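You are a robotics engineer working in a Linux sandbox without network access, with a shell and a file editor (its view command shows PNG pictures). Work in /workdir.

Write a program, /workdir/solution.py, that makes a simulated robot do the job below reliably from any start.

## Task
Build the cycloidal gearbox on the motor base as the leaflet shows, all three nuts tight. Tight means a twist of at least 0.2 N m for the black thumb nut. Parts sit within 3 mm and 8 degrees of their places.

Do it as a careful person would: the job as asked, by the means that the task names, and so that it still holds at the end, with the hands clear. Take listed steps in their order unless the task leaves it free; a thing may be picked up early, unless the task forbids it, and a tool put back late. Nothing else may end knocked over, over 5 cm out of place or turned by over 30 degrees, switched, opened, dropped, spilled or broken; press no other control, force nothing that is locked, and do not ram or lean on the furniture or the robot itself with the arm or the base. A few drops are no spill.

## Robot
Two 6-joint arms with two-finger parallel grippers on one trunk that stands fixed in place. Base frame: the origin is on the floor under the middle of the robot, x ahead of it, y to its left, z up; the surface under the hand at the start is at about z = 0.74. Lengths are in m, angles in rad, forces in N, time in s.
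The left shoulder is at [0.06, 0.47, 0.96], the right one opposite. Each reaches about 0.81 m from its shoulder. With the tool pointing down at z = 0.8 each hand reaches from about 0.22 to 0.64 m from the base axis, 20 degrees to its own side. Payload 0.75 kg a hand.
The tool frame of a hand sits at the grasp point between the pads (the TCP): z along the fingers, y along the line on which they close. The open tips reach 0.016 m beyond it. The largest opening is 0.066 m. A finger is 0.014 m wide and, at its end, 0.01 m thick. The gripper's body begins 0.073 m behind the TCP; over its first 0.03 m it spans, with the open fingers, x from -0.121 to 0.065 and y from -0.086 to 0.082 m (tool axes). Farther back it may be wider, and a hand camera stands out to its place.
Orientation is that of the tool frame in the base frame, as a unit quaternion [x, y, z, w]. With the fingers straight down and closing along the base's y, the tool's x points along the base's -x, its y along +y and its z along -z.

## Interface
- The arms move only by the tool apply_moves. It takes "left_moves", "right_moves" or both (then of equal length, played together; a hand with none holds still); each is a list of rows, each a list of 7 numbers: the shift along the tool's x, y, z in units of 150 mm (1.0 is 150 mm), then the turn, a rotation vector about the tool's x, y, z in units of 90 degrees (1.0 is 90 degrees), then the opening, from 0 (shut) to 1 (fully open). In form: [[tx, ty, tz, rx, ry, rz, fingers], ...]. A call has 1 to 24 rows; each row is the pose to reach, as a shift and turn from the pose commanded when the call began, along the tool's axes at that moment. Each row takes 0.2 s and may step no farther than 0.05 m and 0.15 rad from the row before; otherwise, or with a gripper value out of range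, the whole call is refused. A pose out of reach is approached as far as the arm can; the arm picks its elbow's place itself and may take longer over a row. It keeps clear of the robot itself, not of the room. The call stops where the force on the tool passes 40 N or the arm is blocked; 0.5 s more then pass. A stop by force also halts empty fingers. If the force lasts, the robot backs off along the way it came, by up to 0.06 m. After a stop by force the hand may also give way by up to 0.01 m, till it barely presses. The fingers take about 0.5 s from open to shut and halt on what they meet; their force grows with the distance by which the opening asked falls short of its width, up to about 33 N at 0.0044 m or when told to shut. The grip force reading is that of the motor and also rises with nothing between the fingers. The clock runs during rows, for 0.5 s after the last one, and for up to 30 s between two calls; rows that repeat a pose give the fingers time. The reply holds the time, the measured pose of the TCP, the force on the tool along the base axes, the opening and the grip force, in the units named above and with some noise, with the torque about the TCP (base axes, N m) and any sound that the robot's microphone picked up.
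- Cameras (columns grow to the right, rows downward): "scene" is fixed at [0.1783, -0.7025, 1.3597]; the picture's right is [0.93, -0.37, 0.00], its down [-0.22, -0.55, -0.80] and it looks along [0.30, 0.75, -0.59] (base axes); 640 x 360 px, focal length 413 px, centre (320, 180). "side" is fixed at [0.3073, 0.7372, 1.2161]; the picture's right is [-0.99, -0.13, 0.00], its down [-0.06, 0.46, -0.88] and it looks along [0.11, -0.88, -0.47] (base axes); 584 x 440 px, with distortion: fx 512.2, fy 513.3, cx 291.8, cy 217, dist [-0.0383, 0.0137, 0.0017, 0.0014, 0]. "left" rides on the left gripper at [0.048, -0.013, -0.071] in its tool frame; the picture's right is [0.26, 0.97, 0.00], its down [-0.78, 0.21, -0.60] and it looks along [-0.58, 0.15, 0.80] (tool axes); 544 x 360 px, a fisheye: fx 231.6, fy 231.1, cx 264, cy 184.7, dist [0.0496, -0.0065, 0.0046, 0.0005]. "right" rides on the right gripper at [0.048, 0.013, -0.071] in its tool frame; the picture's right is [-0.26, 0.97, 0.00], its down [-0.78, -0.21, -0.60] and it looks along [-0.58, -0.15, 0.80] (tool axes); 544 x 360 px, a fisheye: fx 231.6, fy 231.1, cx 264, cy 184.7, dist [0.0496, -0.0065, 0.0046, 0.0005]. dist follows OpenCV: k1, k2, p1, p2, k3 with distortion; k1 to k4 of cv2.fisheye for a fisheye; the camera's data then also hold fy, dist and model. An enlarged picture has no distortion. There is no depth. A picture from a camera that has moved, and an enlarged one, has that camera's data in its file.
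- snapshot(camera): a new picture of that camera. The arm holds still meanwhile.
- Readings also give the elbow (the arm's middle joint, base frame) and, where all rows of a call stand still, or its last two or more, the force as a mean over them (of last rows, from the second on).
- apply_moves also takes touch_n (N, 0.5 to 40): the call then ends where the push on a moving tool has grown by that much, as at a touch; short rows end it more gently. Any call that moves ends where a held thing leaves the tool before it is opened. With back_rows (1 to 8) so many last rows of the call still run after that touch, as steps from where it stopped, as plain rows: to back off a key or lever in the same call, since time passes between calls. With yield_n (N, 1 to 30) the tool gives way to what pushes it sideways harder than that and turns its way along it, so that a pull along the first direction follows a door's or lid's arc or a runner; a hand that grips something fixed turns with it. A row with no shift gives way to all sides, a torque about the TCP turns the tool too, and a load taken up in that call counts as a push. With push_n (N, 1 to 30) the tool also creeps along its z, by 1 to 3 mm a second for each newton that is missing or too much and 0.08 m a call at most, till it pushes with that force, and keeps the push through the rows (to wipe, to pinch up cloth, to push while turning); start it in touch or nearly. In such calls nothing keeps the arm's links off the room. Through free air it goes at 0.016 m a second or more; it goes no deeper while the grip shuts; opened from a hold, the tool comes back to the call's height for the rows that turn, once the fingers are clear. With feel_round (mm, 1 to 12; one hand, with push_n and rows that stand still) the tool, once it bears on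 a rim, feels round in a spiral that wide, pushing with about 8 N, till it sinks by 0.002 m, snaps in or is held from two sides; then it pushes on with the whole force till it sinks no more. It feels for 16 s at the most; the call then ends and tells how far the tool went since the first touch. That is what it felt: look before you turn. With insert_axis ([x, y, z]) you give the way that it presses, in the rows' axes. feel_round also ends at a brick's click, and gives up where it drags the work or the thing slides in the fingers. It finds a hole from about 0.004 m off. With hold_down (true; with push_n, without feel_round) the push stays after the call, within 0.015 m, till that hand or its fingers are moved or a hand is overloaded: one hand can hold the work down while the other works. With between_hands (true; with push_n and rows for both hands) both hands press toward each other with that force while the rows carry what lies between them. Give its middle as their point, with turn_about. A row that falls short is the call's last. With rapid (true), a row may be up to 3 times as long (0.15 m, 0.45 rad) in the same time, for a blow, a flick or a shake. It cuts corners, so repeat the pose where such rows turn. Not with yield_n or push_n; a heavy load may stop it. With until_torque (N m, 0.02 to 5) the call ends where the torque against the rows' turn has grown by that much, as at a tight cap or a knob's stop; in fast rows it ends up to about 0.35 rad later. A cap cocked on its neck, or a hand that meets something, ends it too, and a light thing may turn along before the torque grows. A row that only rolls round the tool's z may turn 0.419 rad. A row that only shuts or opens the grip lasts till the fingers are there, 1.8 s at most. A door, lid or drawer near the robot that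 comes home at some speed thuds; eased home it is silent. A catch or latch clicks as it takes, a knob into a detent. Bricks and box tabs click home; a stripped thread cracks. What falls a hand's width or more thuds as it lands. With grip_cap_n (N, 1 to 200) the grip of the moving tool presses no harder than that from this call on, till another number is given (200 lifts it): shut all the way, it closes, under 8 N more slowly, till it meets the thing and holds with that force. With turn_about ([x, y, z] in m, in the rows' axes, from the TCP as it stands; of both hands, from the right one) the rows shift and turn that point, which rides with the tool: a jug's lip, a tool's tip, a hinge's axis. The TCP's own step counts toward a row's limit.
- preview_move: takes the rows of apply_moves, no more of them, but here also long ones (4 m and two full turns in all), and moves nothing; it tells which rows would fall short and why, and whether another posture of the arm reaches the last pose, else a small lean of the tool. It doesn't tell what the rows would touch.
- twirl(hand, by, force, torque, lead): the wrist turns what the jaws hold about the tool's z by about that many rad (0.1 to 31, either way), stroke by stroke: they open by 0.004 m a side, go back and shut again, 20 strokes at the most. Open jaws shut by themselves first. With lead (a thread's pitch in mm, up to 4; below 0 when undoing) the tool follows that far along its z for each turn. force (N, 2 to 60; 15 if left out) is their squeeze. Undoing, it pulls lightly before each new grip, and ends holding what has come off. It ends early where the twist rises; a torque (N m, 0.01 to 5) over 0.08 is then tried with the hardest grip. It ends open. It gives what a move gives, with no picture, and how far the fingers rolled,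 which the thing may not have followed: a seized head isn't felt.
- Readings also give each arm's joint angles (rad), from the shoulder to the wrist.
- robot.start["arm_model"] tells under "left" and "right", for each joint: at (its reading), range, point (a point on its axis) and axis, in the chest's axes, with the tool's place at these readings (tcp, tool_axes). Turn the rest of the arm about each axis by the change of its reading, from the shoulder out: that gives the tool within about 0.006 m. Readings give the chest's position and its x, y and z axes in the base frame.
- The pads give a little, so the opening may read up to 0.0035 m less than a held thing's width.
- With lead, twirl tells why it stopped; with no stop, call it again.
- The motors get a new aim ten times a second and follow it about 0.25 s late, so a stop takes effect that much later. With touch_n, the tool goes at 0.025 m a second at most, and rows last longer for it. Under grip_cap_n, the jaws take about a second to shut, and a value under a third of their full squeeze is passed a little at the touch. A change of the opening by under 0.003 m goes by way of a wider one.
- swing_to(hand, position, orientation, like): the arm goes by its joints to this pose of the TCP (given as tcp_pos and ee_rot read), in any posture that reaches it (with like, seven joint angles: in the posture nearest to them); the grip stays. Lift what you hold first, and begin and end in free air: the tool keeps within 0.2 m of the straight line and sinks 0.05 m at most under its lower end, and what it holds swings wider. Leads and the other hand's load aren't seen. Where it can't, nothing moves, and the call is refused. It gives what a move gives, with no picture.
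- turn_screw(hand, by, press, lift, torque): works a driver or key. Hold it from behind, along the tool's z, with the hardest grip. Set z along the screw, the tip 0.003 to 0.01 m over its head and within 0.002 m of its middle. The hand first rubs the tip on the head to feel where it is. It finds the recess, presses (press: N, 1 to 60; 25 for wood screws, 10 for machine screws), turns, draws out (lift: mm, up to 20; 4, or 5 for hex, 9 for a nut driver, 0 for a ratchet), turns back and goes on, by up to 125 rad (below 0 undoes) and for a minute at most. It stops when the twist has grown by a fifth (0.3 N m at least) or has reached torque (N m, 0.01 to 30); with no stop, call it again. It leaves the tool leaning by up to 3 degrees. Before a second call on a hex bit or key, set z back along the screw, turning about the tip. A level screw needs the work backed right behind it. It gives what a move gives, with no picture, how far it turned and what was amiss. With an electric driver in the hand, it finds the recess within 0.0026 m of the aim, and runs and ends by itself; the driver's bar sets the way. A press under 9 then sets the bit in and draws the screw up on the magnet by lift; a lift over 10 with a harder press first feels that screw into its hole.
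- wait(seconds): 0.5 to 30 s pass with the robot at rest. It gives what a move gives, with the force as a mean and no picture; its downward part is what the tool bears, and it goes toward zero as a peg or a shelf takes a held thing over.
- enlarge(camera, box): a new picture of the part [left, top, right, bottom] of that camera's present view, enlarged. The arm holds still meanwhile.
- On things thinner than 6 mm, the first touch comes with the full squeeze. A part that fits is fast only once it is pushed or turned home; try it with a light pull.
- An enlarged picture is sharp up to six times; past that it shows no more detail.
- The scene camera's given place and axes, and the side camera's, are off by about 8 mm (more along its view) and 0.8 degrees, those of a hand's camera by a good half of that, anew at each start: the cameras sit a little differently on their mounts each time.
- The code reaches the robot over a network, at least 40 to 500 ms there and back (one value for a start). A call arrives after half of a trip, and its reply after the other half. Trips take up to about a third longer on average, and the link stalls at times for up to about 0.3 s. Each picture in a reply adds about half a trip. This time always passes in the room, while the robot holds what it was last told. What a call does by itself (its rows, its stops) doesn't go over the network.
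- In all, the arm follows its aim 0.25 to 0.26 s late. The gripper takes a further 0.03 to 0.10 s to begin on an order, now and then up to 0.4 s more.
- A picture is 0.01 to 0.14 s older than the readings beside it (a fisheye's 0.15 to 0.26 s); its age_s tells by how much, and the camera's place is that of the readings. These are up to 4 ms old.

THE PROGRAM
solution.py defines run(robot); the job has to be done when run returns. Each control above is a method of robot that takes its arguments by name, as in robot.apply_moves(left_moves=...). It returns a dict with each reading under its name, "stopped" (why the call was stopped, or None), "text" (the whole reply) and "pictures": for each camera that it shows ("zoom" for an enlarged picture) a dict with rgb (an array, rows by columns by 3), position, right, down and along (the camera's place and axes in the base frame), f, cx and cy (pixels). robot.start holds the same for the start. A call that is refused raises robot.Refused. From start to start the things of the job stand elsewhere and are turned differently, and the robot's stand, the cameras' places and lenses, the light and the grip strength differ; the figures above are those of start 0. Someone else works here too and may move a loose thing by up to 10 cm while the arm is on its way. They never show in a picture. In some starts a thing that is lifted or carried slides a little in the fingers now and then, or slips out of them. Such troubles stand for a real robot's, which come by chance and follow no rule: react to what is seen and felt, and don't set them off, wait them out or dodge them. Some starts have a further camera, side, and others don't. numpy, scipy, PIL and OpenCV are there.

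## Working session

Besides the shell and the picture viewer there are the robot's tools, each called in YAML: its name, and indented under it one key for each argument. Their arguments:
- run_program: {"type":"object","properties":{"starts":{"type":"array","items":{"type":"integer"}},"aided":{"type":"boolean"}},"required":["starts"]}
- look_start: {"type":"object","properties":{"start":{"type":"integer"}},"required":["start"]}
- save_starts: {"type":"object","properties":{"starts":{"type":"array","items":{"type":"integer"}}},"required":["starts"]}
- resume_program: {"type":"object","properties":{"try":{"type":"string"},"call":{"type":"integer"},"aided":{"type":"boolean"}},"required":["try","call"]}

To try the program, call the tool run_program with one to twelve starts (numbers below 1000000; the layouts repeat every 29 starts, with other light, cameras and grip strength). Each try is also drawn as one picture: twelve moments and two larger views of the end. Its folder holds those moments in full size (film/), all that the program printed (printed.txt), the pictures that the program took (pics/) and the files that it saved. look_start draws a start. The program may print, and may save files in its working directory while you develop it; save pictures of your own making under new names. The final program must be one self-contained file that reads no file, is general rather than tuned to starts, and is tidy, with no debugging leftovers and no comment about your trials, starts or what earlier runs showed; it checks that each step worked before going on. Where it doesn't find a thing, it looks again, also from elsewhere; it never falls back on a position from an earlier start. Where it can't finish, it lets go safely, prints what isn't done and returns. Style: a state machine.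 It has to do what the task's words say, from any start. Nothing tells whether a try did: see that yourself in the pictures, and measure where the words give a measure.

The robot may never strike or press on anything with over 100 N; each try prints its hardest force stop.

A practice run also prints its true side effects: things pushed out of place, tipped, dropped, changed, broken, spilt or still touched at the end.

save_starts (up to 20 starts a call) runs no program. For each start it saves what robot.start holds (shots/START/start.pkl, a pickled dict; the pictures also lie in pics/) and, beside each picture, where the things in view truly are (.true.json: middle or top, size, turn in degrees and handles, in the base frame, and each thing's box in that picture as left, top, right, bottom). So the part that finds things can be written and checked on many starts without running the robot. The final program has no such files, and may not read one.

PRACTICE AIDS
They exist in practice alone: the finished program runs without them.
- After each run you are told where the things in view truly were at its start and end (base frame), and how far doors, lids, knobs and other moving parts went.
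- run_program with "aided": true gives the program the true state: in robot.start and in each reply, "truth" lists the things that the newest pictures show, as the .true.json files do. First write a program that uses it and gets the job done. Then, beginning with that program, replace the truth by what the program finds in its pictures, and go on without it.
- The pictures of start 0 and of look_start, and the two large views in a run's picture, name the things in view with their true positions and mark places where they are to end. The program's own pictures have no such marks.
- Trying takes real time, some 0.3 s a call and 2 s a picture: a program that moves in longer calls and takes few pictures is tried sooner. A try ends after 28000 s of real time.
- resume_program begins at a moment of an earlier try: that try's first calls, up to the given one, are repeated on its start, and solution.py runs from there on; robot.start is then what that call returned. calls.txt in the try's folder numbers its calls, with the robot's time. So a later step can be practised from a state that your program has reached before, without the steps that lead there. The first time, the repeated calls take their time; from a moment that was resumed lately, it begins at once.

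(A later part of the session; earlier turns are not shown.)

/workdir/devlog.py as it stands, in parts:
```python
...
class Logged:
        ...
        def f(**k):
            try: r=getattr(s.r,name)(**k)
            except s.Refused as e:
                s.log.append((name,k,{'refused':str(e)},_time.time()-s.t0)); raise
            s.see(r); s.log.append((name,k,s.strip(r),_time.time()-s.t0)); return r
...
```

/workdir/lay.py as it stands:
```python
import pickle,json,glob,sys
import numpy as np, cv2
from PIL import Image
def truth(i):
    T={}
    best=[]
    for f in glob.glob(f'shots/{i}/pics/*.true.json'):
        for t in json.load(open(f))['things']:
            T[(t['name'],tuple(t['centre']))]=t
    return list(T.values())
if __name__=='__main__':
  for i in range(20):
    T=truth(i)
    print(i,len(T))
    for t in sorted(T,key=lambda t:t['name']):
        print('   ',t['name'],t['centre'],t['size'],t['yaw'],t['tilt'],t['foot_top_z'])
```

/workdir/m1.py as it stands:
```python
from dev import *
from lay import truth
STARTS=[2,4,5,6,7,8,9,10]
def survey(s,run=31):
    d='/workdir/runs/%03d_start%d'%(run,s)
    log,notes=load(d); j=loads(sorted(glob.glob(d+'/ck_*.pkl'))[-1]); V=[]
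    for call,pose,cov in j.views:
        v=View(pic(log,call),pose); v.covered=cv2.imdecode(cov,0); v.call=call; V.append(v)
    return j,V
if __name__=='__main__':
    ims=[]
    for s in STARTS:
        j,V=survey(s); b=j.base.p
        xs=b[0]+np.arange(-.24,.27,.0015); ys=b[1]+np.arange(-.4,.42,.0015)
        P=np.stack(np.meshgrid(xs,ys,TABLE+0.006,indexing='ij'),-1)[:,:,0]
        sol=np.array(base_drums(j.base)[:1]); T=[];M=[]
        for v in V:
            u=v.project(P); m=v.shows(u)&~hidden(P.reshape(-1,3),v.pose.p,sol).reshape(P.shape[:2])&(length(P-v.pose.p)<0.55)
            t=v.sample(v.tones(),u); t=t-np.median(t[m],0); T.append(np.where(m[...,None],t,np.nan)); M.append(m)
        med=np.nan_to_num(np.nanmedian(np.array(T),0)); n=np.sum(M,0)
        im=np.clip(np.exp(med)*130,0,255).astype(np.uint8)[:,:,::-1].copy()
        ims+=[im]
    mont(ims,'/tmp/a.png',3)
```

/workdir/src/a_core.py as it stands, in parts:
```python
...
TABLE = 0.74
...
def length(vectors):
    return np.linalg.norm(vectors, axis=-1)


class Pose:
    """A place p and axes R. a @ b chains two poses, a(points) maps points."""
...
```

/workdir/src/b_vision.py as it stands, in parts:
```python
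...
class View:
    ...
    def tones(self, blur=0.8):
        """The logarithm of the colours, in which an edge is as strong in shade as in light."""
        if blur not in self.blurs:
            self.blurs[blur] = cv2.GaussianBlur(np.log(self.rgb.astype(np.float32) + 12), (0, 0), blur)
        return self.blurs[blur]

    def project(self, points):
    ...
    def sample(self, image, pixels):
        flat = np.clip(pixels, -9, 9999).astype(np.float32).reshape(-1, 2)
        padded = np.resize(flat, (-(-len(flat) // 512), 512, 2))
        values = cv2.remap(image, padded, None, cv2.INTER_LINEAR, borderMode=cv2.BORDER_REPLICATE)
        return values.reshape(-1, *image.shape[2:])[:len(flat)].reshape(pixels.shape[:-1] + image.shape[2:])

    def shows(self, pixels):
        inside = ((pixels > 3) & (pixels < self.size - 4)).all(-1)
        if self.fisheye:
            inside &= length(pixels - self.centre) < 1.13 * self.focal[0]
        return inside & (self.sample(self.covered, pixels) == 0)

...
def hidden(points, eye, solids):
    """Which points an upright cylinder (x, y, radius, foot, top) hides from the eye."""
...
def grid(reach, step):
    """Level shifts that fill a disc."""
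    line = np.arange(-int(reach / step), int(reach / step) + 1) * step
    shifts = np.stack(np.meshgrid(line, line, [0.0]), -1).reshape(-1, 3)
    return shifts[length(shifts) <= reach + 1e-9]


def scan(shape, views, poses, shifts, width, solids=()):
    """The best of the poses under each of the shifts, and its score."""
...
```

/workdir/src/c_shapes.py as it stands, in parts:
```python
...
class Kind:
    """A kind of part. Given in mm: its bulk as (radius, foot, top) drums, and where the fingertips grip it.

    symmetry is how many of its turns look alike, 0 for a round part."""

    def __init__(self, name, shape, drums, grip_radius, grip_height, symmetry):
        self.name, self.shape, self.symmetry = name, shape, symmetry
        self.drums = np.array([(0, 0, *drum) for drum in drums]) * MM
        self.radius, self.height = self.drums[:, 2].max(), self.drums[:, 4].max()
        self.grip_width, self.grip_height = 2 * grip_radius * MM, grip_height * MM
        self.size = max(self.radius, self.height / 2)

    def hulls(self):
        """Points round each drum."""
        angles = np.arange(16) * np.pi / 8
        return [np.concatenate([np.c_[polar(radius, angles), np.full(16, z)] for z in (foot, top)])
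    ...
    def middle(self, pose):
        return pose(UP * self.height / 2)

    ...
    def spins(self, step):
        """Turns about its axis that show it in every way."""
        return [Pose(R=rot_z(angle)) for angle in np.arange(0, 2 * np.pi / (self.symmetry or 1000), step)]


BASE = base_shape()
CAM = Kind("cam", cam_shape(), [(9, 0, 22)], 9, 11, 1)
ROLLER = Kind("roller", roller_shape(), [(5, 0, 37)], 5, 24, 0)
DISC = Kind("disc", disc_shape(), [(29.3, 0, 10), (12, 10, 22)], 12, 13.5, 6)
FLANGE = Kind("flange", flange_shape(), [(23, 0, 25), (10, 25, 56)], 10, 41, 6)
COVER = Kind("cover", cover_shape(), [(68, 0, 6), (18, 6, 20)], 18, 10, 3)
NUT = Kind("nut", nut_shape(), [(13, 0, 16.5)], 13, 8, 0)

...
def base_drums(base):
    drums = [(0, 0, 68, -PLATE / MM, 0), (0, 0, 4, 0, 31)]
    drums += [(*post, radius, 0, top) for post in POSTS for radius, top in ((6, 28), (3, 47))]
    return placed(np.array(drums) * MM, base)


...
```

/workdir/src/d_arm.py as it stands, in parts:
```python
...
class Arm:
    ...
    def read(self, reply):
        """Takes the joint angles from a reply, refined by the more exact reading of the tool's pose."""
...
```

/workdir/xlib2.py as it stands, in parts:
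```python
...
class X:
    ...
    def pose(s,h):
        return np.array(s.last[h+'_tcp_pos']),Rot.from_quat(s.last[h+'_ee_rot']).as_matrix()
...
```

View /tmp/a.png

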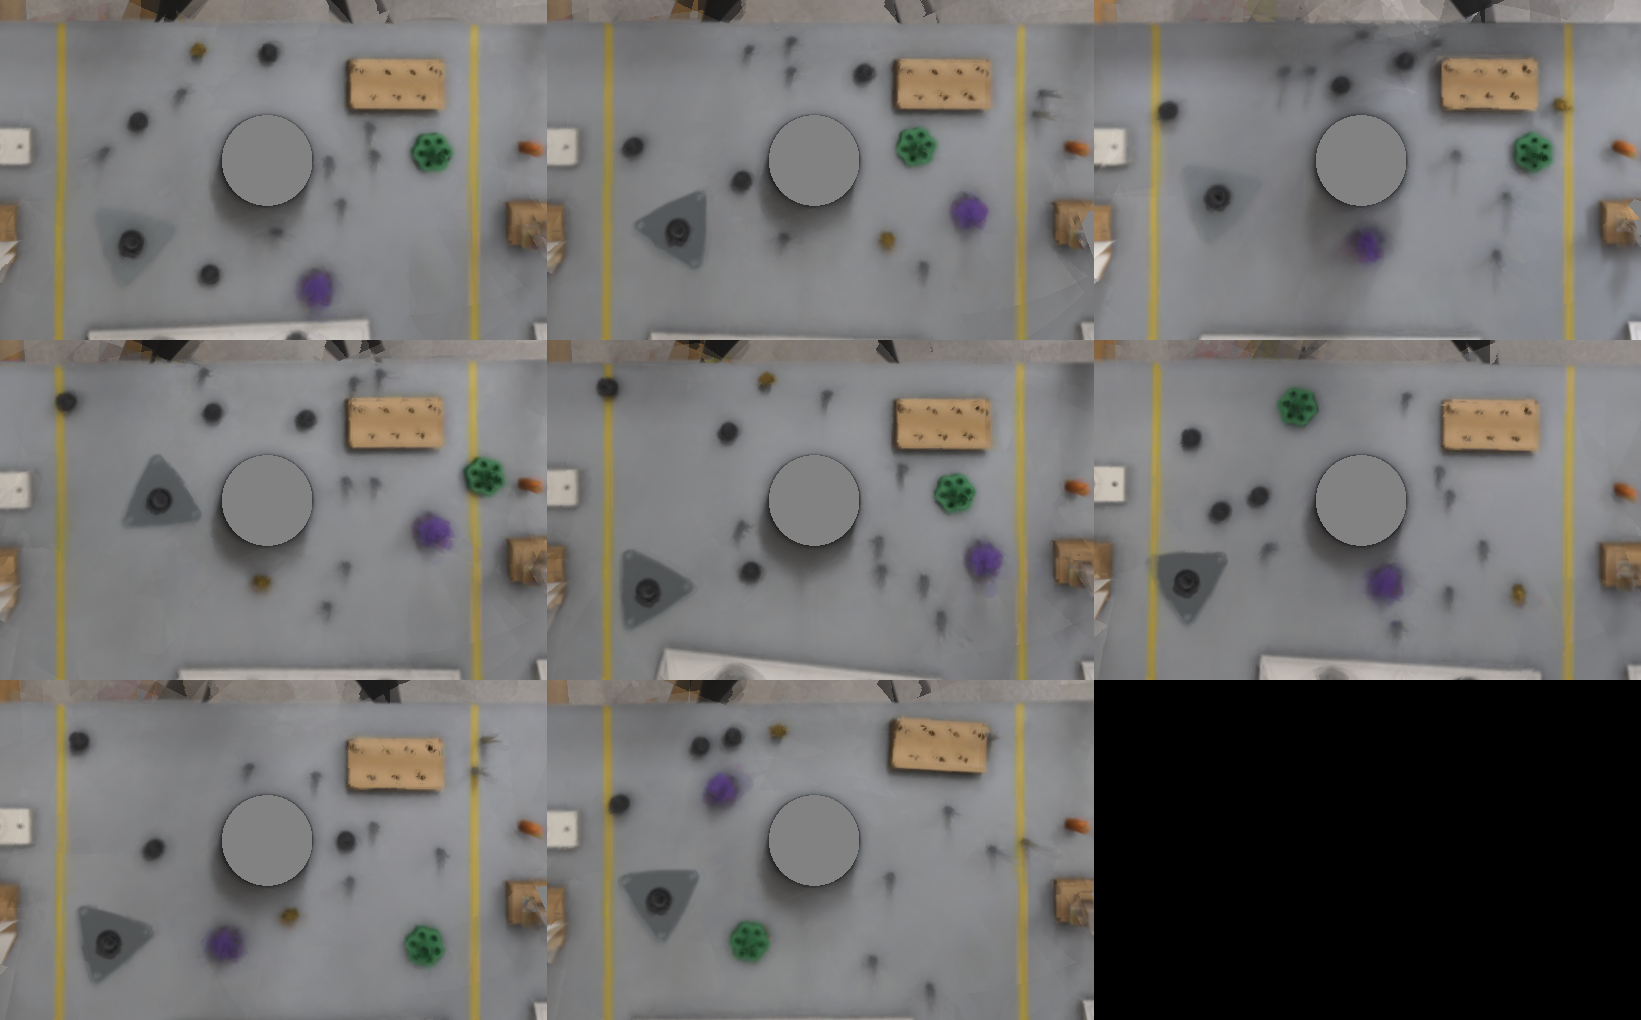

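```bash
cd /workdir; cat > m2.py <<'EOF'
from m1 import *
import warnings; warnings.simplefilter('ignore')
KN={'steel roller':ROLLER,'brass cam':CAM,'green lobed disc':DISC,'purple output flange':FLANGE,'clear cover':COVER,'black thumb nut':NUT}
def ortho(j,V):
    b=j.base.p
    xs=b[0]+np.arange(-.22,.26,.002); ys=b[1]+np.arange(-.38,.41,.002)
    P=np.stack(np.meshgrid(xs,ys,TABLE+0.006,indexing='ij'),-1)[:,:,0]
    sol=np.array(base_drums(j.base)[:1]); T=[]
    for v in V:
        u=v.project(P); m=v.shows(u)&~hidden(P.reshape(-1,3),v.pose.p,sol).reshape(P.shape[:2])&(length(P-v.pose.p)<0.55)
        t=v.sample(v.tones(),u); t=t-np.median(t[m],0); T.append(np.where(m[...,None],t,np.nan))
    return P,np.nan_to_num(np.nanmedian(np.array(T),0)).astype(np.float32),np.isfinite(np.array(T)[...,0]).sum(0)
if __name__=='__main__':
  D={}
  for s in STARTS:
    j,V=survey(s); P,T,N=ortho(j,V); tr=truth(s); b=[t for t in tr if t['name']=='motor base'][0]
    off=j.base.p[:2]-b['centre'][:2]
    for t in tr:
        if t['name'] in KN or t['name']=='roller holder':
            p=np.array(t['centre'][:2])+off; i,k=np.round((p-P[0,0,:2])/.002).astype(int)
            D.setdefault(t['name'],[]).append(np.r_[cv2.GaussianBlur(T,(0,0),1.5)[i,k],N[i,k]])
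  for n,d in D.items(): d=np.array(d); print(n,len(d),d.min(0).round(2),d.mean(0).round(2),d.max(0).round(2))
EOF
python3 m2.py
```

```text
Traceback (most recent call last):
  File "/workdir/m2.py", line 16, in <module>
    j,V=survey(s); P,T,N=ortho(j,V); tr=truth(s); b=[t for t in tr if t['name']=='motor base'][0]
                                                    ~~~~~~~~~~~~~~~~~~~~~~~~~~~~~~~~~~~~~~~~~~^^^
IndexError: list index out of range
```

```bash
cd /workdir; cat >> m1.py <<'EOF'
KN={'steel roller':ROLLER,'brass cam':CAM,'green lobed disc':DISC,'purple output flange':FLANGE,'clear cover':COVER,'black thumb nut':NUT}
def true_things(s,j):
    tr=truth(s); b=[t for t in tr if t['name']=='motor base']
    off=j.base.p[:2]-b[0]['centre'][:2] if b else np.zeros(2)
    return [(t['name'],np.array(t['centre'][:2])+off,t['yaw']) for t in tr]
EOF
sed -i 's/tr=truth(s); b=.*$/pass/; /off=j.base/d; s/for t in tr:/for n,p,y in true_things(s,j):/; s/t\[.name.\]/n/g; s/p=np.array(t\[.centre.\]\[:2\])+off; //' m2.py; python3 m2.py; for s in 2 4 5 6 7 8 9 10; do python3 -c "
from lay import truth; import collections
print($s,dict(collections.Counter(t['name'] for t in truth($s))))"; done
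```

```text
brass cam 8 [-0.54 -0.74 -1.28  7.  ] [-0.34 -0.55 -1.19 10.88] [-0.2  -0.41 -1.06 15.  ]
steel roller 56 [-0.63 -0.63 -0.61  5.  ] [-0.41 -0.4  -0.39 11.77] [-0.26 -0.26 -0.24 16.  ]
green lobed disc 8 [-1.35 -0.81 -1.15  8.  ] [-1.27 -0.63 -1.07 11.75] [-1.11 -0.45 -0.9  15.  ]
purple output flange 8 [-0.69 -1.03 -0.32  8.  ] [-0.56 -0.86 -0.21 11.88] [-0.48 -0.79 -0.11 16.  ]
clear cover 8 [-1.14 -1.14 -1.12  7.  ] [-1.04 -1.04 -1.03  8.88] [-0.85 -0.85 -0.83 15.  ]
black thumb nut 24 [-1.14 -1.16 -1.13  7.  ] [-1.01 -1.03 -1.01 12.21] [-0.94 -0.96 -0.94 17.  ]
roller holder 7 [ 0.22 -0.02 -0.38  8.  ] [ 0.23  0.01 -0.35  9.86] [ 0.26  0.03 -0.32 13.  ]
2 {'brass cam': 1, 'steel roller': 7, 'green lobed disc': 1, 'purple output flange': 1, 'clear cover': 1, 'black thumb nut': 3, 'roller holder': 1, 'motor base': 1}
4 {'brass cam': 1, 'steel roller': 7, 'green lobed disc': 1, 'purple output flange': 1, 'clear cover': 1, 'black thumb nut': 3, 'motor base': 1, 'roller holder': 1}
5 {'brass cam': 1, 'steel roller': 7, 'green lobed disc': 1, 'purple output flange': 1, 'clear cover': 1, 'black thumb nut': 3, 'motor base': 1, 'roller holder': 1}
6 {'brass cam': 1, 'steel roller': 7, 'green lobed disc': 1, 'purple output flange': 1, 'clear cover': 1, 'black thumb nut': 3, 'gripper finger': 1, 'orange fingertip': 1}
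7 {'brass cam': 1, 'steel roller': 7, 'green lobed disc': 1, 'purple output flange': 1, 'clear cover': 1, 'black thumb nut': 3, 'motor base': 1, 'roller holder': 1}
8 {'brass cam': 1, 'steel roller': 7, 'green lobed disc': 1, 'purple output flange': 1, 'clear cover': 1, 'black thumb nut': 3, 'roller holder': 1, 'motor base': 1}
9 {'brass cam': 1, 'steel roller': 7, 'green lobed disc': 1, 'purple output flange': 1, 'clear cover': 1, 'black thumb nut': 3, 'roller holder': 1, 'motor base': 1}
10 {'brass cam': 1, 'steel roller': 7, 'green lobed disc': 1, 'purple output flange': 1, 'clear cover': 1, 'black thumb nut': 3, 'roller holder': 1, 'motor base': 1}
```

```bash
cd /workdir; cat > m3.py <<'EOF'
from m2 import *
TINT={CAM:(-.35,-.55,-1.2),ROLLER:(-.4,-.4,-.4),DISC:(-1.2,-.6,-1.0),FLANGE:(-.55,-.85,-.2),COVER:(-1,-1,-1),NUT:(-1,-1,-1)}
def spots(P,T,kind,count):
    tint=np.array(TINT[kind]); sig=kind.grip_width/3/0.002
    inner=cv2.GaussianBlur(T,(0,0),sig); blob=(inner-cv2.GaussianBlur(T,(0,0),2.5*sig))@tint/(tint@tint)
    peaks=(blob==cv2.dilate(blob,np.ones((9,9))))&(blob>0.08)
    d=length(inner-tint)/length(tint)
    peaks&=d<0.75
    o=np.argsort(-(blob*(1-d))[peaks])[:count]
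    return P[peaks][o],blob[peaks][o],d[peaks][o]
if __name__=='__main__':
  for s in STARTS:
    j,V=survey(s); P,T,N=ortho(j,V); tr=true_things(s,j); t0=time.time()
    print('start',s)
    for kind in (COVER,DISC,FLANGE,CAM,NUT,ROLLER):
        out=[]
        for p,b,d in zip(*spots(P,T,kind,40)):
            pose=Pose([*p[:2],TABLE]); vs=sorted([v for v in V if v.shows(v.project(kind.middle(pose)[None]))[0] and not hidden(p[None],v.pose.p,base_drums(j.base))[0]],key=lambda v:length(v.pose.p-p))[:6]
            if not vs: continue
            g,sc=scan(kind.shape,vs,[pose@x for x in kind.spins(0.15 if kind is not CAM else 7)],grid(0.006,0.0015),0.001,base_drums(j.base))
            e=[(length(q-g.p[:2]),n) for n,q,y in tr]; e,n=min(e)
            out.append((sc,b,d,e*1e3,'T' if KN.get(n) is kind and e<0.012 else (n.split()[-1] if e<0.05 else 'x%.2f,%.2f'%tuple((g.p-j.base.p)[:2]))))
        out.sort(reverse=True); nT=sum(o[4]=='T' for o in out)
        print('  %-6s %d/%d'%(kind.name,nT,len(out)),' '.join('%.2f(%.2f,%.2f)%s'%(o[0],o[1],o[2],o[4]+('%.0f'%o[3] if o[4]=='T' else '')) for o in out[:nT+3]))
    print('  t',time.time()-t0)
EOF
python3 m3.py
```

```text
start 2
  cover  0/17 0.39(0.52,0.13)cover 0.21(0.20,0.54)x0.09,0.36 0.21(0.27,0.56)flange
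  disc   1/24 0.60(0.50,0.05)T3 0.42(0.54,0.29)nut 0.42(0.46,0.28)cover 0.41(0.54,0.29)nut
  flange 0/27 0.15(0.33,0.56)x0.08,0.36 0.12(0.28,0.14)flange 0.10(0.41,0.50)x0.04,-0.06
  cam    1/40 0.74(0.54,0.19)T2 0.52(0.63,0.59)nut 0.51(0.58,0.55)nut 0.49(0.60,0.13)x-0.02,0.39
  nut    3/23 0.79(0.54,0.21)T0 0.78(0.53,0.23)T2 0.72(0.58,0.20)T2 0.50(0.34,0.58)cam 0.50(0.49,0.01)cover 0.39(0.36,0.56)x-0.02,0.38
  roller 7/40 0.53(0.52,0.04)T3 0.49(0.41,0.02)T2 0.42(0.47,0.53)T2 0.41(0.46,0.11)T3 0.41(0.44,0.16)T0 0.37(0.41,0.13)T1 0.37(0.49,0.06)T1 0.26(0.49,0.20)x0.25,0.40 0.24(0.24,0.36)flange 0.21(0.58,0.48)x0.06,0.04
  t 32.6028037071228
start 4
  cover  0/16 0.80(0.46,0.12)cover 0.31(0.45,0.37)nut 0.27(0.40,0.47)nut
  disc   1/26 0.52(0.46,0.03)T4 0.45(0.54,0.27)nut 0.44(0.50,0.28)nut 0.41(0.54,0.30)nut
  flange 1/33 0.29(0.25,0.23)T5 0.18(0.83,0.72)nut 0.14(0.31,0.55)x0.07,0.36 0.14(0.34,0.09)flange
  cam    1/40 0.70(0.48,0.27)T3 0.54(0.60,0.54)nut 0.54(0.54,0.56)nut 0.50(0.56,0.59)nut
  nut    3/24 0.83(0.48,0.20)T2 0.80(0.52,0.26)T1 0.80(0.53,0.17)T2 0.52(0.30,0.63)cam 0.51(0.41,0.01)cover 0.38(0.36,0.55)x-0.02,0.38
  roller 7/40 0.54(0.59,0.22)T1 0.49(0.55,0.02)T1 0.47(0.48,0.04)T1 0.46(0.51,0.51)T2 0.46(0.44,0.06)T2 0.42(0.53,0.06)T1 0.42(0.61,0.17)T2 0.27(0.23,0.31)x0.14,-0.38 0.27(0.49,0.15)x0.26,0.40 0.24(0.60,0.49)x0.06,0.04
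  t 25.981869220733643
start 5
  cover  0/16 0.36(0.52,0.21)cover 0.27(0.39,0.33)nut 0.24(0.38,0.33)nut
  disc   1/20 0.52(0.47,0.02)T5 0.47(0.46,0.27)nut 0.45(0.49,0.27)nut 0.44(0.51,0.27)cover
  flange 1/25 0.37(0.30,0.34)T3 0.14(0.82,0.69)nut 0.11(0.41,0.52)roller 0.10(0.45,0.54)x-0.23,0.18
  cam    1/37 0.65(0.44,0.32)T2 0.54(0.55,0.51)nut 0.52(0.55,0.63)nut 0.50(0.13,0.73)holder
  nut    3/19 0.86(0.48,0.13)T1 0.80(0.45,0.16)T1 0.79(0.53,0.28)T0 0.55(0.52,0.04)cover 0.36(0.36,0.65)x-0.02,0.38 0.34(0.28,0.69)cam
  roller 7/40 0.49(0.42,0.48)T3 0.43(0.36,0.30)T4 0.42(0.44,0.55)T1 0.41(0.49,0.11)T3 0.40(0.37,0.24)T4 0.36(0.43,0.29)T2 0.32(0.42,0.34)T1 0.26(0.68,0.19)x0.26,0.40 0.23(0.45,0.06)x0.05,0.04 0.22(0.51,0.43)x0.07,0.00
  t 20.45862102508545
start 6
  cover  0/15 0.70(0.46,0.13)cover 0.20(0.42,0.52)nut 0.20(0.22,0.48)finger
  disc   1/25 0.58(0.51,0.12)T6 0.42(0.58,0.29)nut 0.38(0.54,0.27)nut 0.38(0.24,0.55)flange
  flange 0/34 0.17(0.85,0.67)nut 0.15(0.35,0.15)flange 0.15(0.35,0.56)finger
  cam    1/40 0.66(0.48,0.12)T7 0.53(0.64,0.57)nut 0.53(0.53,0.59)nut 0.48(0.63,0.15)fingertip
  nut    3/24 0.82(0.57,0.24)T4 0.78(0.55,0.30)T4 0.72(0.54,0.14)T7 0.51(0.40,0.03)cover 0.42(0.31,0.46)cam 0.34(0.36,0.52)fingertip
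  roller 7/40 0.53(0.49,0.04)T8 0.51(0.53,0.04)T4 0.49(0.45,0.15)T6 0.47(0.56,0.08)T3 0.44(0.56,0.10)T5 0.42(0.48,0.17)T5 0.40(0.48,0.14)T6 0.27(0.39,0.05)x0.25,0.40 0.26(0.31,0.16)flange 0.21(0.54,0.57)x0.07,-0.00
  t 23.56449794769287
start 7
  cover  0/19 0.76(0.45,0.09)cover 0.22(0.48,0.25)nut 0.20(0.16,0.63)x0.07,0.36
  disc   1/28 0.51(0.49,0.04)T5 0.40(0.58,0.28)nut 0.35(0.54,0.27)nut 0.34(0.56,0.28)nut
  flange 1/31 0.16(0.34,0.15)flange 0.14(0.31,0.59)x0.08,0.37 0.14(0.16,0.61)x0.14,-0.38 0.13(0.50,0.72)cam
  cam    1/40 0.63(0.54,0.16)T1 0.57(0.54,0.65)nut 0.53(0.63,0.59)nut 0.48(0.62,0.13)x-0.02,0.39
  nut    3/27 0.82(0.57,0.20)T0 0.78(0.53,0.15)T1 0.71(0.56,0.05)T1 0.52(0.39,0.02)cover 0.39(0.35,0.54)cam 0.38(0.37,0.53)x-0.02,0.38
  roller 7/40 0.51(0.46,0.09)T2 0.49(0.44,0.04)T2 0.49(0.45,0.05)T2 0.48(0.41,0.11)T2 0.46(0.49,0.10)T2 0.44(0.61,0.16)T2 0.28(0.20,0.21)x0.16,-0.38 0.27(0.50,0.06)x0.25,0.40 0.25(0.27,0.28)x0.14,-0.37 0.20(0.45,0.05)T11
  t 39.276880741119385
start 8
  cover  0/15 0.77(0.48,0.07)cover 0.21(0.43,0.38)nut 0.21(0.47,0.43)nut
  disc   1/24 0.57(0.44,0.09)T1 0.42(0.55,0.27)nut 0.41(0.58,0.28)nut 0.41(0.53,0.28)nut
  flange 0/34 0.16(0.34,0.60)x0.08,0.36 0.08(0.17,0.68)x0.14,-0.38 0.08(0.30,0.54)roller
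  cam    1/39 0.68(0.46,0.26)T2 0.59(0.58,0.59)nut 0.54(0.61,0.57)nut 0.51(0.56,0.57)nut
  nut    3/23 0.84(0.54,0.18)T3 0.79(0.58,0.21)T4 0.79(0.52,0.19)T1 0.58(0.30,0.62)cam 0.53(0.42,0.05)cover 0.40(0.34,0.60)x-0.02,0.38
  roller 7/40 0.50(0.44,0.08)T2 0.48(0.46,0.18)T1 0.46(0.48,0.06)T1 0.45(0.57,0.07)T3 0.45(0.46,0.16)T3 0.38(0.45,0.18)T1 0.38(0.44,0.17)T2 0.28(0.46,0.21)x0.26,0.39 0.26(0.47,0.58)x-0.22,-0.08 0.24(0.33,0.45)x-0.03,0.06
  t 32.4441134929657
start 9
  cover  0/16 0.77(0.46,0.08)cover 0.29(0.46,0.40)nut 0.26(0.41,0.48)nut
  disc   1/26 0.44(0.45,0.02)T5 0.44(0.55,0.27)nut 0.43(0.53,0.31)nut 0.43(0.55,0.28)nut
  flange 0/30 0.22(0.80,0.69)nut 0.17(0.34,0.61)x0.07,0.36 0.11(0.30,0.24)flange
  cam    1/40 0.63(0.49,0.12)T2 0.53(0.58,0.60)nut 0.51(0.58,0.52)nut 0.51(0.62,0.14)x-0.02,0.39
  nut    3/23 0.85(0.52,0.27)T0 0.81(0.54,0.16)T1 0.70(0.55,0.20)T1 0.50(0.41,0.03)cover 0.50(0.31,0.49)cam 0.40(0.37,0.58)x-0.02,0.38
  roller 7/40 0.55(0.62,0.19)T1 0.51(0.45,0.19)T1 0.50(0.58,0.32)T2 0.49(0.52,0.10)T2 0.43(0.51,0.19)T2 0.42(0.46,0.25)T1 0.42(0.51,0.21)T1 0.26(0.56,0.05)x0.25,0.40 0.23(0.58,0.45)x0.06,0.04 0.19(0.24,0.38)x-0.22,-0.18
  t 33.64882564544678
start 10
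  cover  0/16 0.73(0.48,0.10)cover 0.26(0.37,0.38)nut 0.21(0.36,0.40)nut
  disc   1/24 0.45(0.54,0.27)nut 0.38(0.50,0.28)nut 0.36(0.52,0.28)nut 0.33(0.35,0.55)cam
  flange 0/29 0.20(0.40,0.29)flange 0.14(0.48,0.74)cam 0.12(0.30,0.54)x0.08,0.36
  cam    1/40 0.68(0.54,0.17)T1 0.52(0.53,0.58)nut 0.49(0.58,0.58)nut 0.48(0.65,0.14)x-0.02,0.39
  nut    3/23 0.80(0.54,0.17)T3 0.73(0.50,0.20)T2 0.72(0.49,0.18)T2 0.49(0.34,0.55)cam 0.49(0.45,0.04)cover 0.37(0.39,0.52)x-0.02,0.38
  roller 8/40 0.53(0.48,0.05)T2 0.51(0.46,0.13)T3 0.50(0.55,0.21)T3 0.47(0.54,0.10)T2 0.45(0.48,0.04)T3 0.45(0.52,0.11)T4 0.43(0.51,0.40)T3 0.28(0.19,0.33)x0.16,-0.38 0.24(0.20,0.28)flange 0.23(0.40,0.08)x0.25,0.40 0.22(0.21,0.32)x0.14,-0.37
  t 32.73923921585083
```

```bash
cd /workdir; ls runs/030_start0; cat runs/030_start0/*.txt | grep -v "^ *[0-9]" | tail -30 | cut -c1-260; ls runs/031_start2
```

```text
calls.txt
ck_18.pkl
film
film.png
log.pkl
pics
printed.txt
solution.py
turned 805 [-1.4 -1.1 57.9] q5 2.54 Fz 0.6 Tz 0.0 0.0253 32.4 
turned 812 [ 0.  -2.7 56.4] q5 -2.09 Fz 3.0 Tz -0.1 0.0266 33.1 stopped in row 3 (right hand): the torque grew by the amount asked; the commanded pose is now the measured one
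[([0.466, -0.029, 0.851], 179.0), ([0.408, -0.025, 0.795], -95.0)]
shut 816 [-0.7 -2.8 57.4] q5 -0.40 Fz 1.6 Tz 0.06 0.0253 32.8 
-0.28 [-0.09, 0.14, 0.03] -0.02 0.0251
-0.17 [-0.16, 0.05, 0.08] -0.1 0.0246
-0.05 [0.07, -0.33, 0.09] -0.14 0.0243
open 826 [-1.  -2.6 57. ] q5 0.32 Fz -0.3 Tz 0.06 0.0361 0.1 
[([0.466, -0.028, 0.851], 129.0), ([0.408, -0.024, 0.795], -94.0)]
calls 18 real 98 s
calls.txt
ck_61.pkl
film
film.png
log.pkl
pics
printed.txt
solution.py
```

```bash
cd /workdir; python3 - <<'EOF'
import re
p='src/c_shapes.py'; s=open(p).read()
s=s.replace('''    symmetry is how many of its turns look alike, 0 for a round part."""

    def __init__(self, name, shape, drums, grip_radius, grip_height, symmetry):
        self.name, self.shape, self.symmetry = name, shape, symmetry
''','''    symmetry is how many of its turns look alike, 0 for a round part. tint is its tone less the table's, and
    clarity how strongly its edges show from afar."""

    def __init__(self, name, shape, drums, grip_radius, grip_height, symmetry, tint, clarity):
        self.name, self.shape, self.symmetry = name, shape, symmetry
        self.tint, self.clarity = np.array(tint), clarity
''')
s=s.replace("9, 11, 1)","9, 11, 1, (-0.35, -0.55, -1.2), 0.67)").replace("5, 24, 0)","5, 24, 0, (-0.35, -0.35, -0.35), 0.46)")
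s=s.replace("12, 13.5, 6)","12, 13.5, 6, (-1.1, -0.5, -0.9), 0.55)").replace("10, 41, 6)","10, 41, 6, (-0.55, -0.9, -0.2), 0.45)")
s=s.replace("18, 10, 3)","18, 10, 3, (-1.0, -1.0, -1.0), 0.55)").replace("13, 8, 0)","13, 8, 0, (-1.0, -1.0, -1.0), 0.8)")
open(p,'w').write(s)
EOF
cat > m4.py <<'EOF'
from m1 import *
import warnings; warnings.simplefilter('ignore')
STEP=0.002
def mosaic(views, station, solids, height):
    places = station + np.stack(np.meshgrid(np.arange(-0.215, 0.255, STEP), np.arange(-0.37, 0.405, STEP), 0, indexing="ij"), -1)[:, :, 0]
    places[..., 2] = TABLE + height
    layers = []
    for view in views:
        pixels = view.project(places)
        seen = view.shows(pixels) & (length(places - view.pose.p) < 0.55)
        seen[seen] = ~hidden(places[seen], view.pose.p, solids)
        tones = view.sample(view.tones(), pixels)
        layers.append(np.ma.array(tones - np.median(tones[seen], 0), mask=np.repeat(~seen, 3)))
    return places, np.ma.median(np.ma.array(layers), 0).filled(0).astype(np.float32)
def spots(P,T,kind,count):
    tint=kind.tint; sig=kind.grip_width/3/STEP
    inner=cv2.GaussianBlur(T,(0,0),sig); blob=(inner-cv2.GaussianBlur(T,(0,0),2.5*sig))@tint/(tint@tint)
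    d=length(inner-tint)/length(tint)
    peaks=(blob==cv2.dilate(blob,np.ones((9,9))))&(blob>0.15)&(d<(0.8 if kind is ROLLER else 0.5))
    o=np.argsort(-blob[peaks])[:count]
    return P[peaks][o],blob[peaks][o],d[peaks][o]
if __name__=='__main__':
  for s in STARTS:
    j,V=survey(s); tr=true_things(s,j); t0=time.time()
    print('start',s); sol=base_drums(j.base)
    for kind in (COVER,DISC,FLANGE,CAM,NUT,ROLLER):
        out=[]; P,T=mosaic(V,j.base.p,sol[:1],min(kind.height/2,0.024) if kind is not ROLLER else float(sys.argv[1]))
        for p,b,d in zip(*spots(P,T,kind,30)):
            pose=Pose([*p[:2],TABLE]); vs=sorted([v for v in V if v.shows(v.project(p[None]))[0] and not hidden(p[None],v.pose.p,sol)[0]],key=lambda v:length(v.pose.p-p))[:6]
            if not vs: continue
            g,sc=scan(kind.shape,vs,[pose@x for x in kind.spins(0.15 if kind is not CAM else 7)],grid(0.008,0.0015),0.001,sol)
            e=[(length(q-g.p[:2]),n) for n,q,y in tr]; e,n=min(e)
            out.append((sc,b,d,e*1e3,'T' if KN.get(n) is kind and e<0.022 else (n.split()[-1] if e<0.05 else 'x%.2f,%.2f'%tuple((g.p-j.base.p)[:2]))))
        out.sort(reverse=True); nT=sum(o[4]=='T' for o in out)
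        print('  %-6s %d/%d'%(kind.name,nT,len(out)),' '.join('%.2f(%.2f,%.2f)%s'%(o[0],o[1],o[2],o[4]+('%.0f'%o[3] if o[4]=='T' else '')) for o in out[:nT+2]))
    print('  t',time.time()-t0)
EOF
python3 m4.py 0.012
```

```text
start 2
  cover  1/7 0.39(0.54,0.11)T13 0.19(0.46,0.44)nut 0.18(0.42,0.44)nut
  disc   1/8 0.65(0.59,0.18)T2 0.43(0.60,0.30)nut 0.42(0.54,0.39)cover
  flange 1/5 0.40(0.33,0.07)T3 0.17(0.61,0.45)nut 0.15(0.59,0.48)x0.26,0.04
  cam    1/11 0.75(0.50,0.24)T3 0.48(0.57,0.15)x-0.02,0.39 0.21(0.29,0.34)x0.07,0.37
  nut    3/8 0.79(0.53,0.23)T1 0.78(0.53,0.22)T1 0.73(0.57,0.21)T2 0.50(0.49,0.02)cover 0.29(0.51,0.27)disc
  roller 7/30 0.51(0.50,0.04)T3 0.49(0.38,0.02)T2 0.43(0.43,0.63)T1 0.42(0.44,0.16)T2 0.42(0.44,0.17)T1 0.39(0.39,0.14)T2 0.37(0.46,0.07)T1 0.25(0.56,0.07)x0.25,0.40 0.21(0.54,0.69)roller
  t 21.905418634414673
start 4
  cover  1/7 0.80(0.47,0.10)T12 0.31(0.44,0.38)nut 0.28(0.39,0.49)nut
  disc   1/8 0.68(0.53,0.11)T1 0.45(0.59,0.30)nut 0.43(0.54,0.30)nut
  flange 1/4 0.47(0.37,0.09)T3 0.18(0.59,0.46)nut 0.06(0.44,0.45)x0.06,0.05
  cam    1/9 0.71(0.45,0.31)T2 0.48(0.59,0.14)x-0.02,0.39 0.47(0.30,0.48)holder
  nut    3/8 0.84(0.48,0.20)T1 0.81(0.53,0.17)T2 0.79(0.52,0.27)T0 0.52(0.41,0.01)cover 0.23(0.47,0.26)disc
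  roller 7/30 0.55(0.53,0.17)T1 0.49(0.48,0.09)T2 0.47(0.41,0.06)T1 0.46(0.42,0.09)T1 0.42(0.50,0.57)T1 0.42(0.54,0.12)T3 0.40(0.48,0.05)T2 0.35(0.54,0.62)x0.06,0.02 0.27(0.51,0.04)x0.26,0.40
  t 19.55454683303833
start 5
  cover  1/7 0.36(0.52,0.21)T15 0.27(0.38,0.33)nut 0.24(0.38,0.34)nut
  disc   1/9 0.65(0.57,0.16)T1 0.46(0.50,0.30)nut 0.45(0.54,0.31)nut
  flange 1/3 0.50(0.31,0.25)T1 0.08(0.28,0.48)x-0.21,0.17 0.04(0.40,0.45)x-0.00,-0.06
  cam    1/12 0.64(0.42,0.36)T2 0.52(0.34,0.46)holder 0.49(0.35,0.43)x-0.13,0.24
  nut    3/10 0.86(0.48,0.13)T1 0.80(0.45,0.16)T1 0.78(0.53,0.28)T1 0.55(0.52,0.04)cover 0.34(0.22,0.35)flange
  roller 7/30 0.46(0.35,0.50)T2 0.43(0.32,0.35)T2 0.43(0.42,0.58)T1 0.41(0.44,0.13)T3 0.40(0.33,0.29)T4 0.38(0.40,0.31)T1 0.31(0.39,0.34)T2 0.25(0.64,0.14)x0.26,0.40 0.22(0.56,0.37)x0.01,-0.36
  t 15.740550756454468
start 6
  cover  1/6 0.71(0.47,0.12)T16 0.22(0.21,0.49)finger 0.18(0.45,0.47)nut
  disc   1/9 0.62(0.60,0.27)T6 0.42(0.64,0.30)nut 0.39(0.60,0.31)nut
  flange 1/4 0.55(0.45,0.15)T6 0.18(0.70,0.48)nut 0.18(0.64,0.45)nut
  cam    1/9 0.62(0.44,0.13)T6 0.48(0.61,0.13)fingertip 0.27(0.29,0.33)finger
  nut    3/11 0.83(0.57,0.24)T4 0.77(0.54,0.31)T4 0.74(0.54,0.14)T6 0.51(0.40,0.02)cover 0.43(0.30,0.48)cam
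  roller 7/30 0.52(0.49,0.04)T5 0.52(0.46,0.05)T8 0.51(0.43,0.14)T6 0.46(0.52,0.07)T4 0.45(0.51,0.04)T4 0.45(0.47,0.18)T6 0.39(0.44,0.16)T6 0.33(0.53,0.56)x0.06,0.03 0.27(0.36,0.26)x0.25,0.40
  t 15.379284620285034
start 7
  cover  1/7 0.77(0.44,0.09)T12 0.23(0.47,0.27)nut 0.21(0.40,0.38)nut
  disc   1/10 0.66(0.58,0.18)T1 0.40(0.64,0.29)nut 0.39(0.58,0.30)nut
  flange 1/2 0.52(0.36,0.10)T2 0.05(0.50,0.49)x-0.21,0.11
  cam    1/19 0.63(0.49,0.20)T2 0.48(0.59,0.13)x-0.02,0.39 0.47(0.30,0.44)holder
  nut    3/10 0.80(0.57,0.20)T1 0.78(0.53,0.16)T0 0.73(0.56,0.06)T0 0.54(0.38,0.01)cover 0.29(0.24,0.49)flange
  roller 7/30 0.52(0.39,0.09)T3 0.49(0.42,0.04)T1 0.48(0.40,0.06)T3 0.48(0.43,0.09)T2 0.47(0.44,0.06)T1 0.47(0.51,0.23)T2 0.44(0.57,0.10)T2 0.27(0.47,0.04)x0.25,0.40 0.26(0.41,0.39)x0.23,-0.23
  t 16.09334135055542
start 8
  cover  1/7 0.77(0.48,0.07)T18 0.21(0.42,0.40)nut 0.20(0.46,0.44)nut
  disc   1/8 0.74(0.51,0.22)T2 0.42(0.60,0.30)nut 0.42(0.65,0.30)nut
  flange 1/2 0.38(0.35,0.12)T4 0.03(0.44,0.45)x0.04,0.05
  cam    1/8 0.68(0.43,0.30)T1 0.50(0.54,0.19)x-0.02,0.39 0.21(0.31,0.38)x0.07,0.37
  nut    3/8 0.83(0.54,0.18)T3 0.80(0.58,0.22)T4 0.78(0.52,0.19)T1 0.54(0.41,0.04)cover 0.27(0.45,0.23)disc
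  roller 7/30 0.50(0.39,0.08)T2 0.48(0.43,0.07)T1 0.46(0.55,0.11)T3 0.46(0.44,0.16)T1 0.45(0.45,0.18)T3 0.38(0.42,0.19)T1 0.37(0.43,0.19)T1 0.27(0.43,0.19)x0.26,0.40 0.26(0.51,0.39)x-0.22,-0.08
  t 18.46470618247986
start 9
  cover  1/9 0.77(0.47,0.08)T14 0.28(0.46,0.41)nut 0.25(0.41,0.48)nut
  disc   1/9 0.61(0.52,0.15)T2 0.44(0.60,0.30)nut 0.43(0.61,0.30)nut
  flange 1/2 0.45(0.41,0.25)T2 0.07(0.43,0.45)x0.04,0.05
  cam    1/9 0.64(0.47,0.12)T2 0.51(0.60,0.15)x-0.02,0.39 0.50(0.42,0.44)x-0.13,0.24
  nut    3/10 0.85(0.53,0.27)T1 0.80(0.55,0.16)T2 0.70(0.54,0.21)T0 0.50(0.41,0.03)cover 0.50(0.30,0.50)cam
  roller 7/30 0.56(0.59,0.24)T1 0.53(0.44,0.19)T1 0.49(0.56,0.29)T2 0.48(0.48,0.11)T2 0.47(0.46,0.29)T1 0.46(0.49,0.23)T2 0.43(0.44,0.23)T1 0.28(0.53,0.65)x0.06,0.02 0.26(0.56,0.06)x0.25,0.40
  t 20.923861265182495
start 10
  cover  1/7 0.73(0.47,0.11)T14 0.26(0.35,0.39)nut 0.21(0.35,0.41)nut
  disc   1/9 0.57(0.44,0.03)T3 0.45(0.60,0.30)nut 0.38(0.53,0.29)nut
  flange 1/4 0.21(0.39,0.18)T9 0.17(0.57,0.50)nut 0.06(0.48,0.49)x-0.22,0.15
  cam    1/14 0.68(0.48,0.23)T1 0.54(0.35,0.44)holder 0.49(0.20,0.48)x-0.16,0.13
  nut    3/10 0.80(0.53,0.18)T3 0.73(0.49,0.20)T2 0.71(0.47,0.20)T3 0.52(0.43,0.02)cover 0.32(0.38,0.29)disc
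  roller 7/30 0.54(0.42,0.11)T4 0.49(0.76,0.44)T3 0.49(0.43,0.15)T3 0.47(0.40,0.03)T3 0.46(0.52,0.12)T1 0.45(0.47,0.12)T3 0.38(0.41,0.46)T4 0.27(0.54,0.56)x0.06,0.02 0.24(0.35,0.20)x0.25,0.40
  t 19.934136152267456
```

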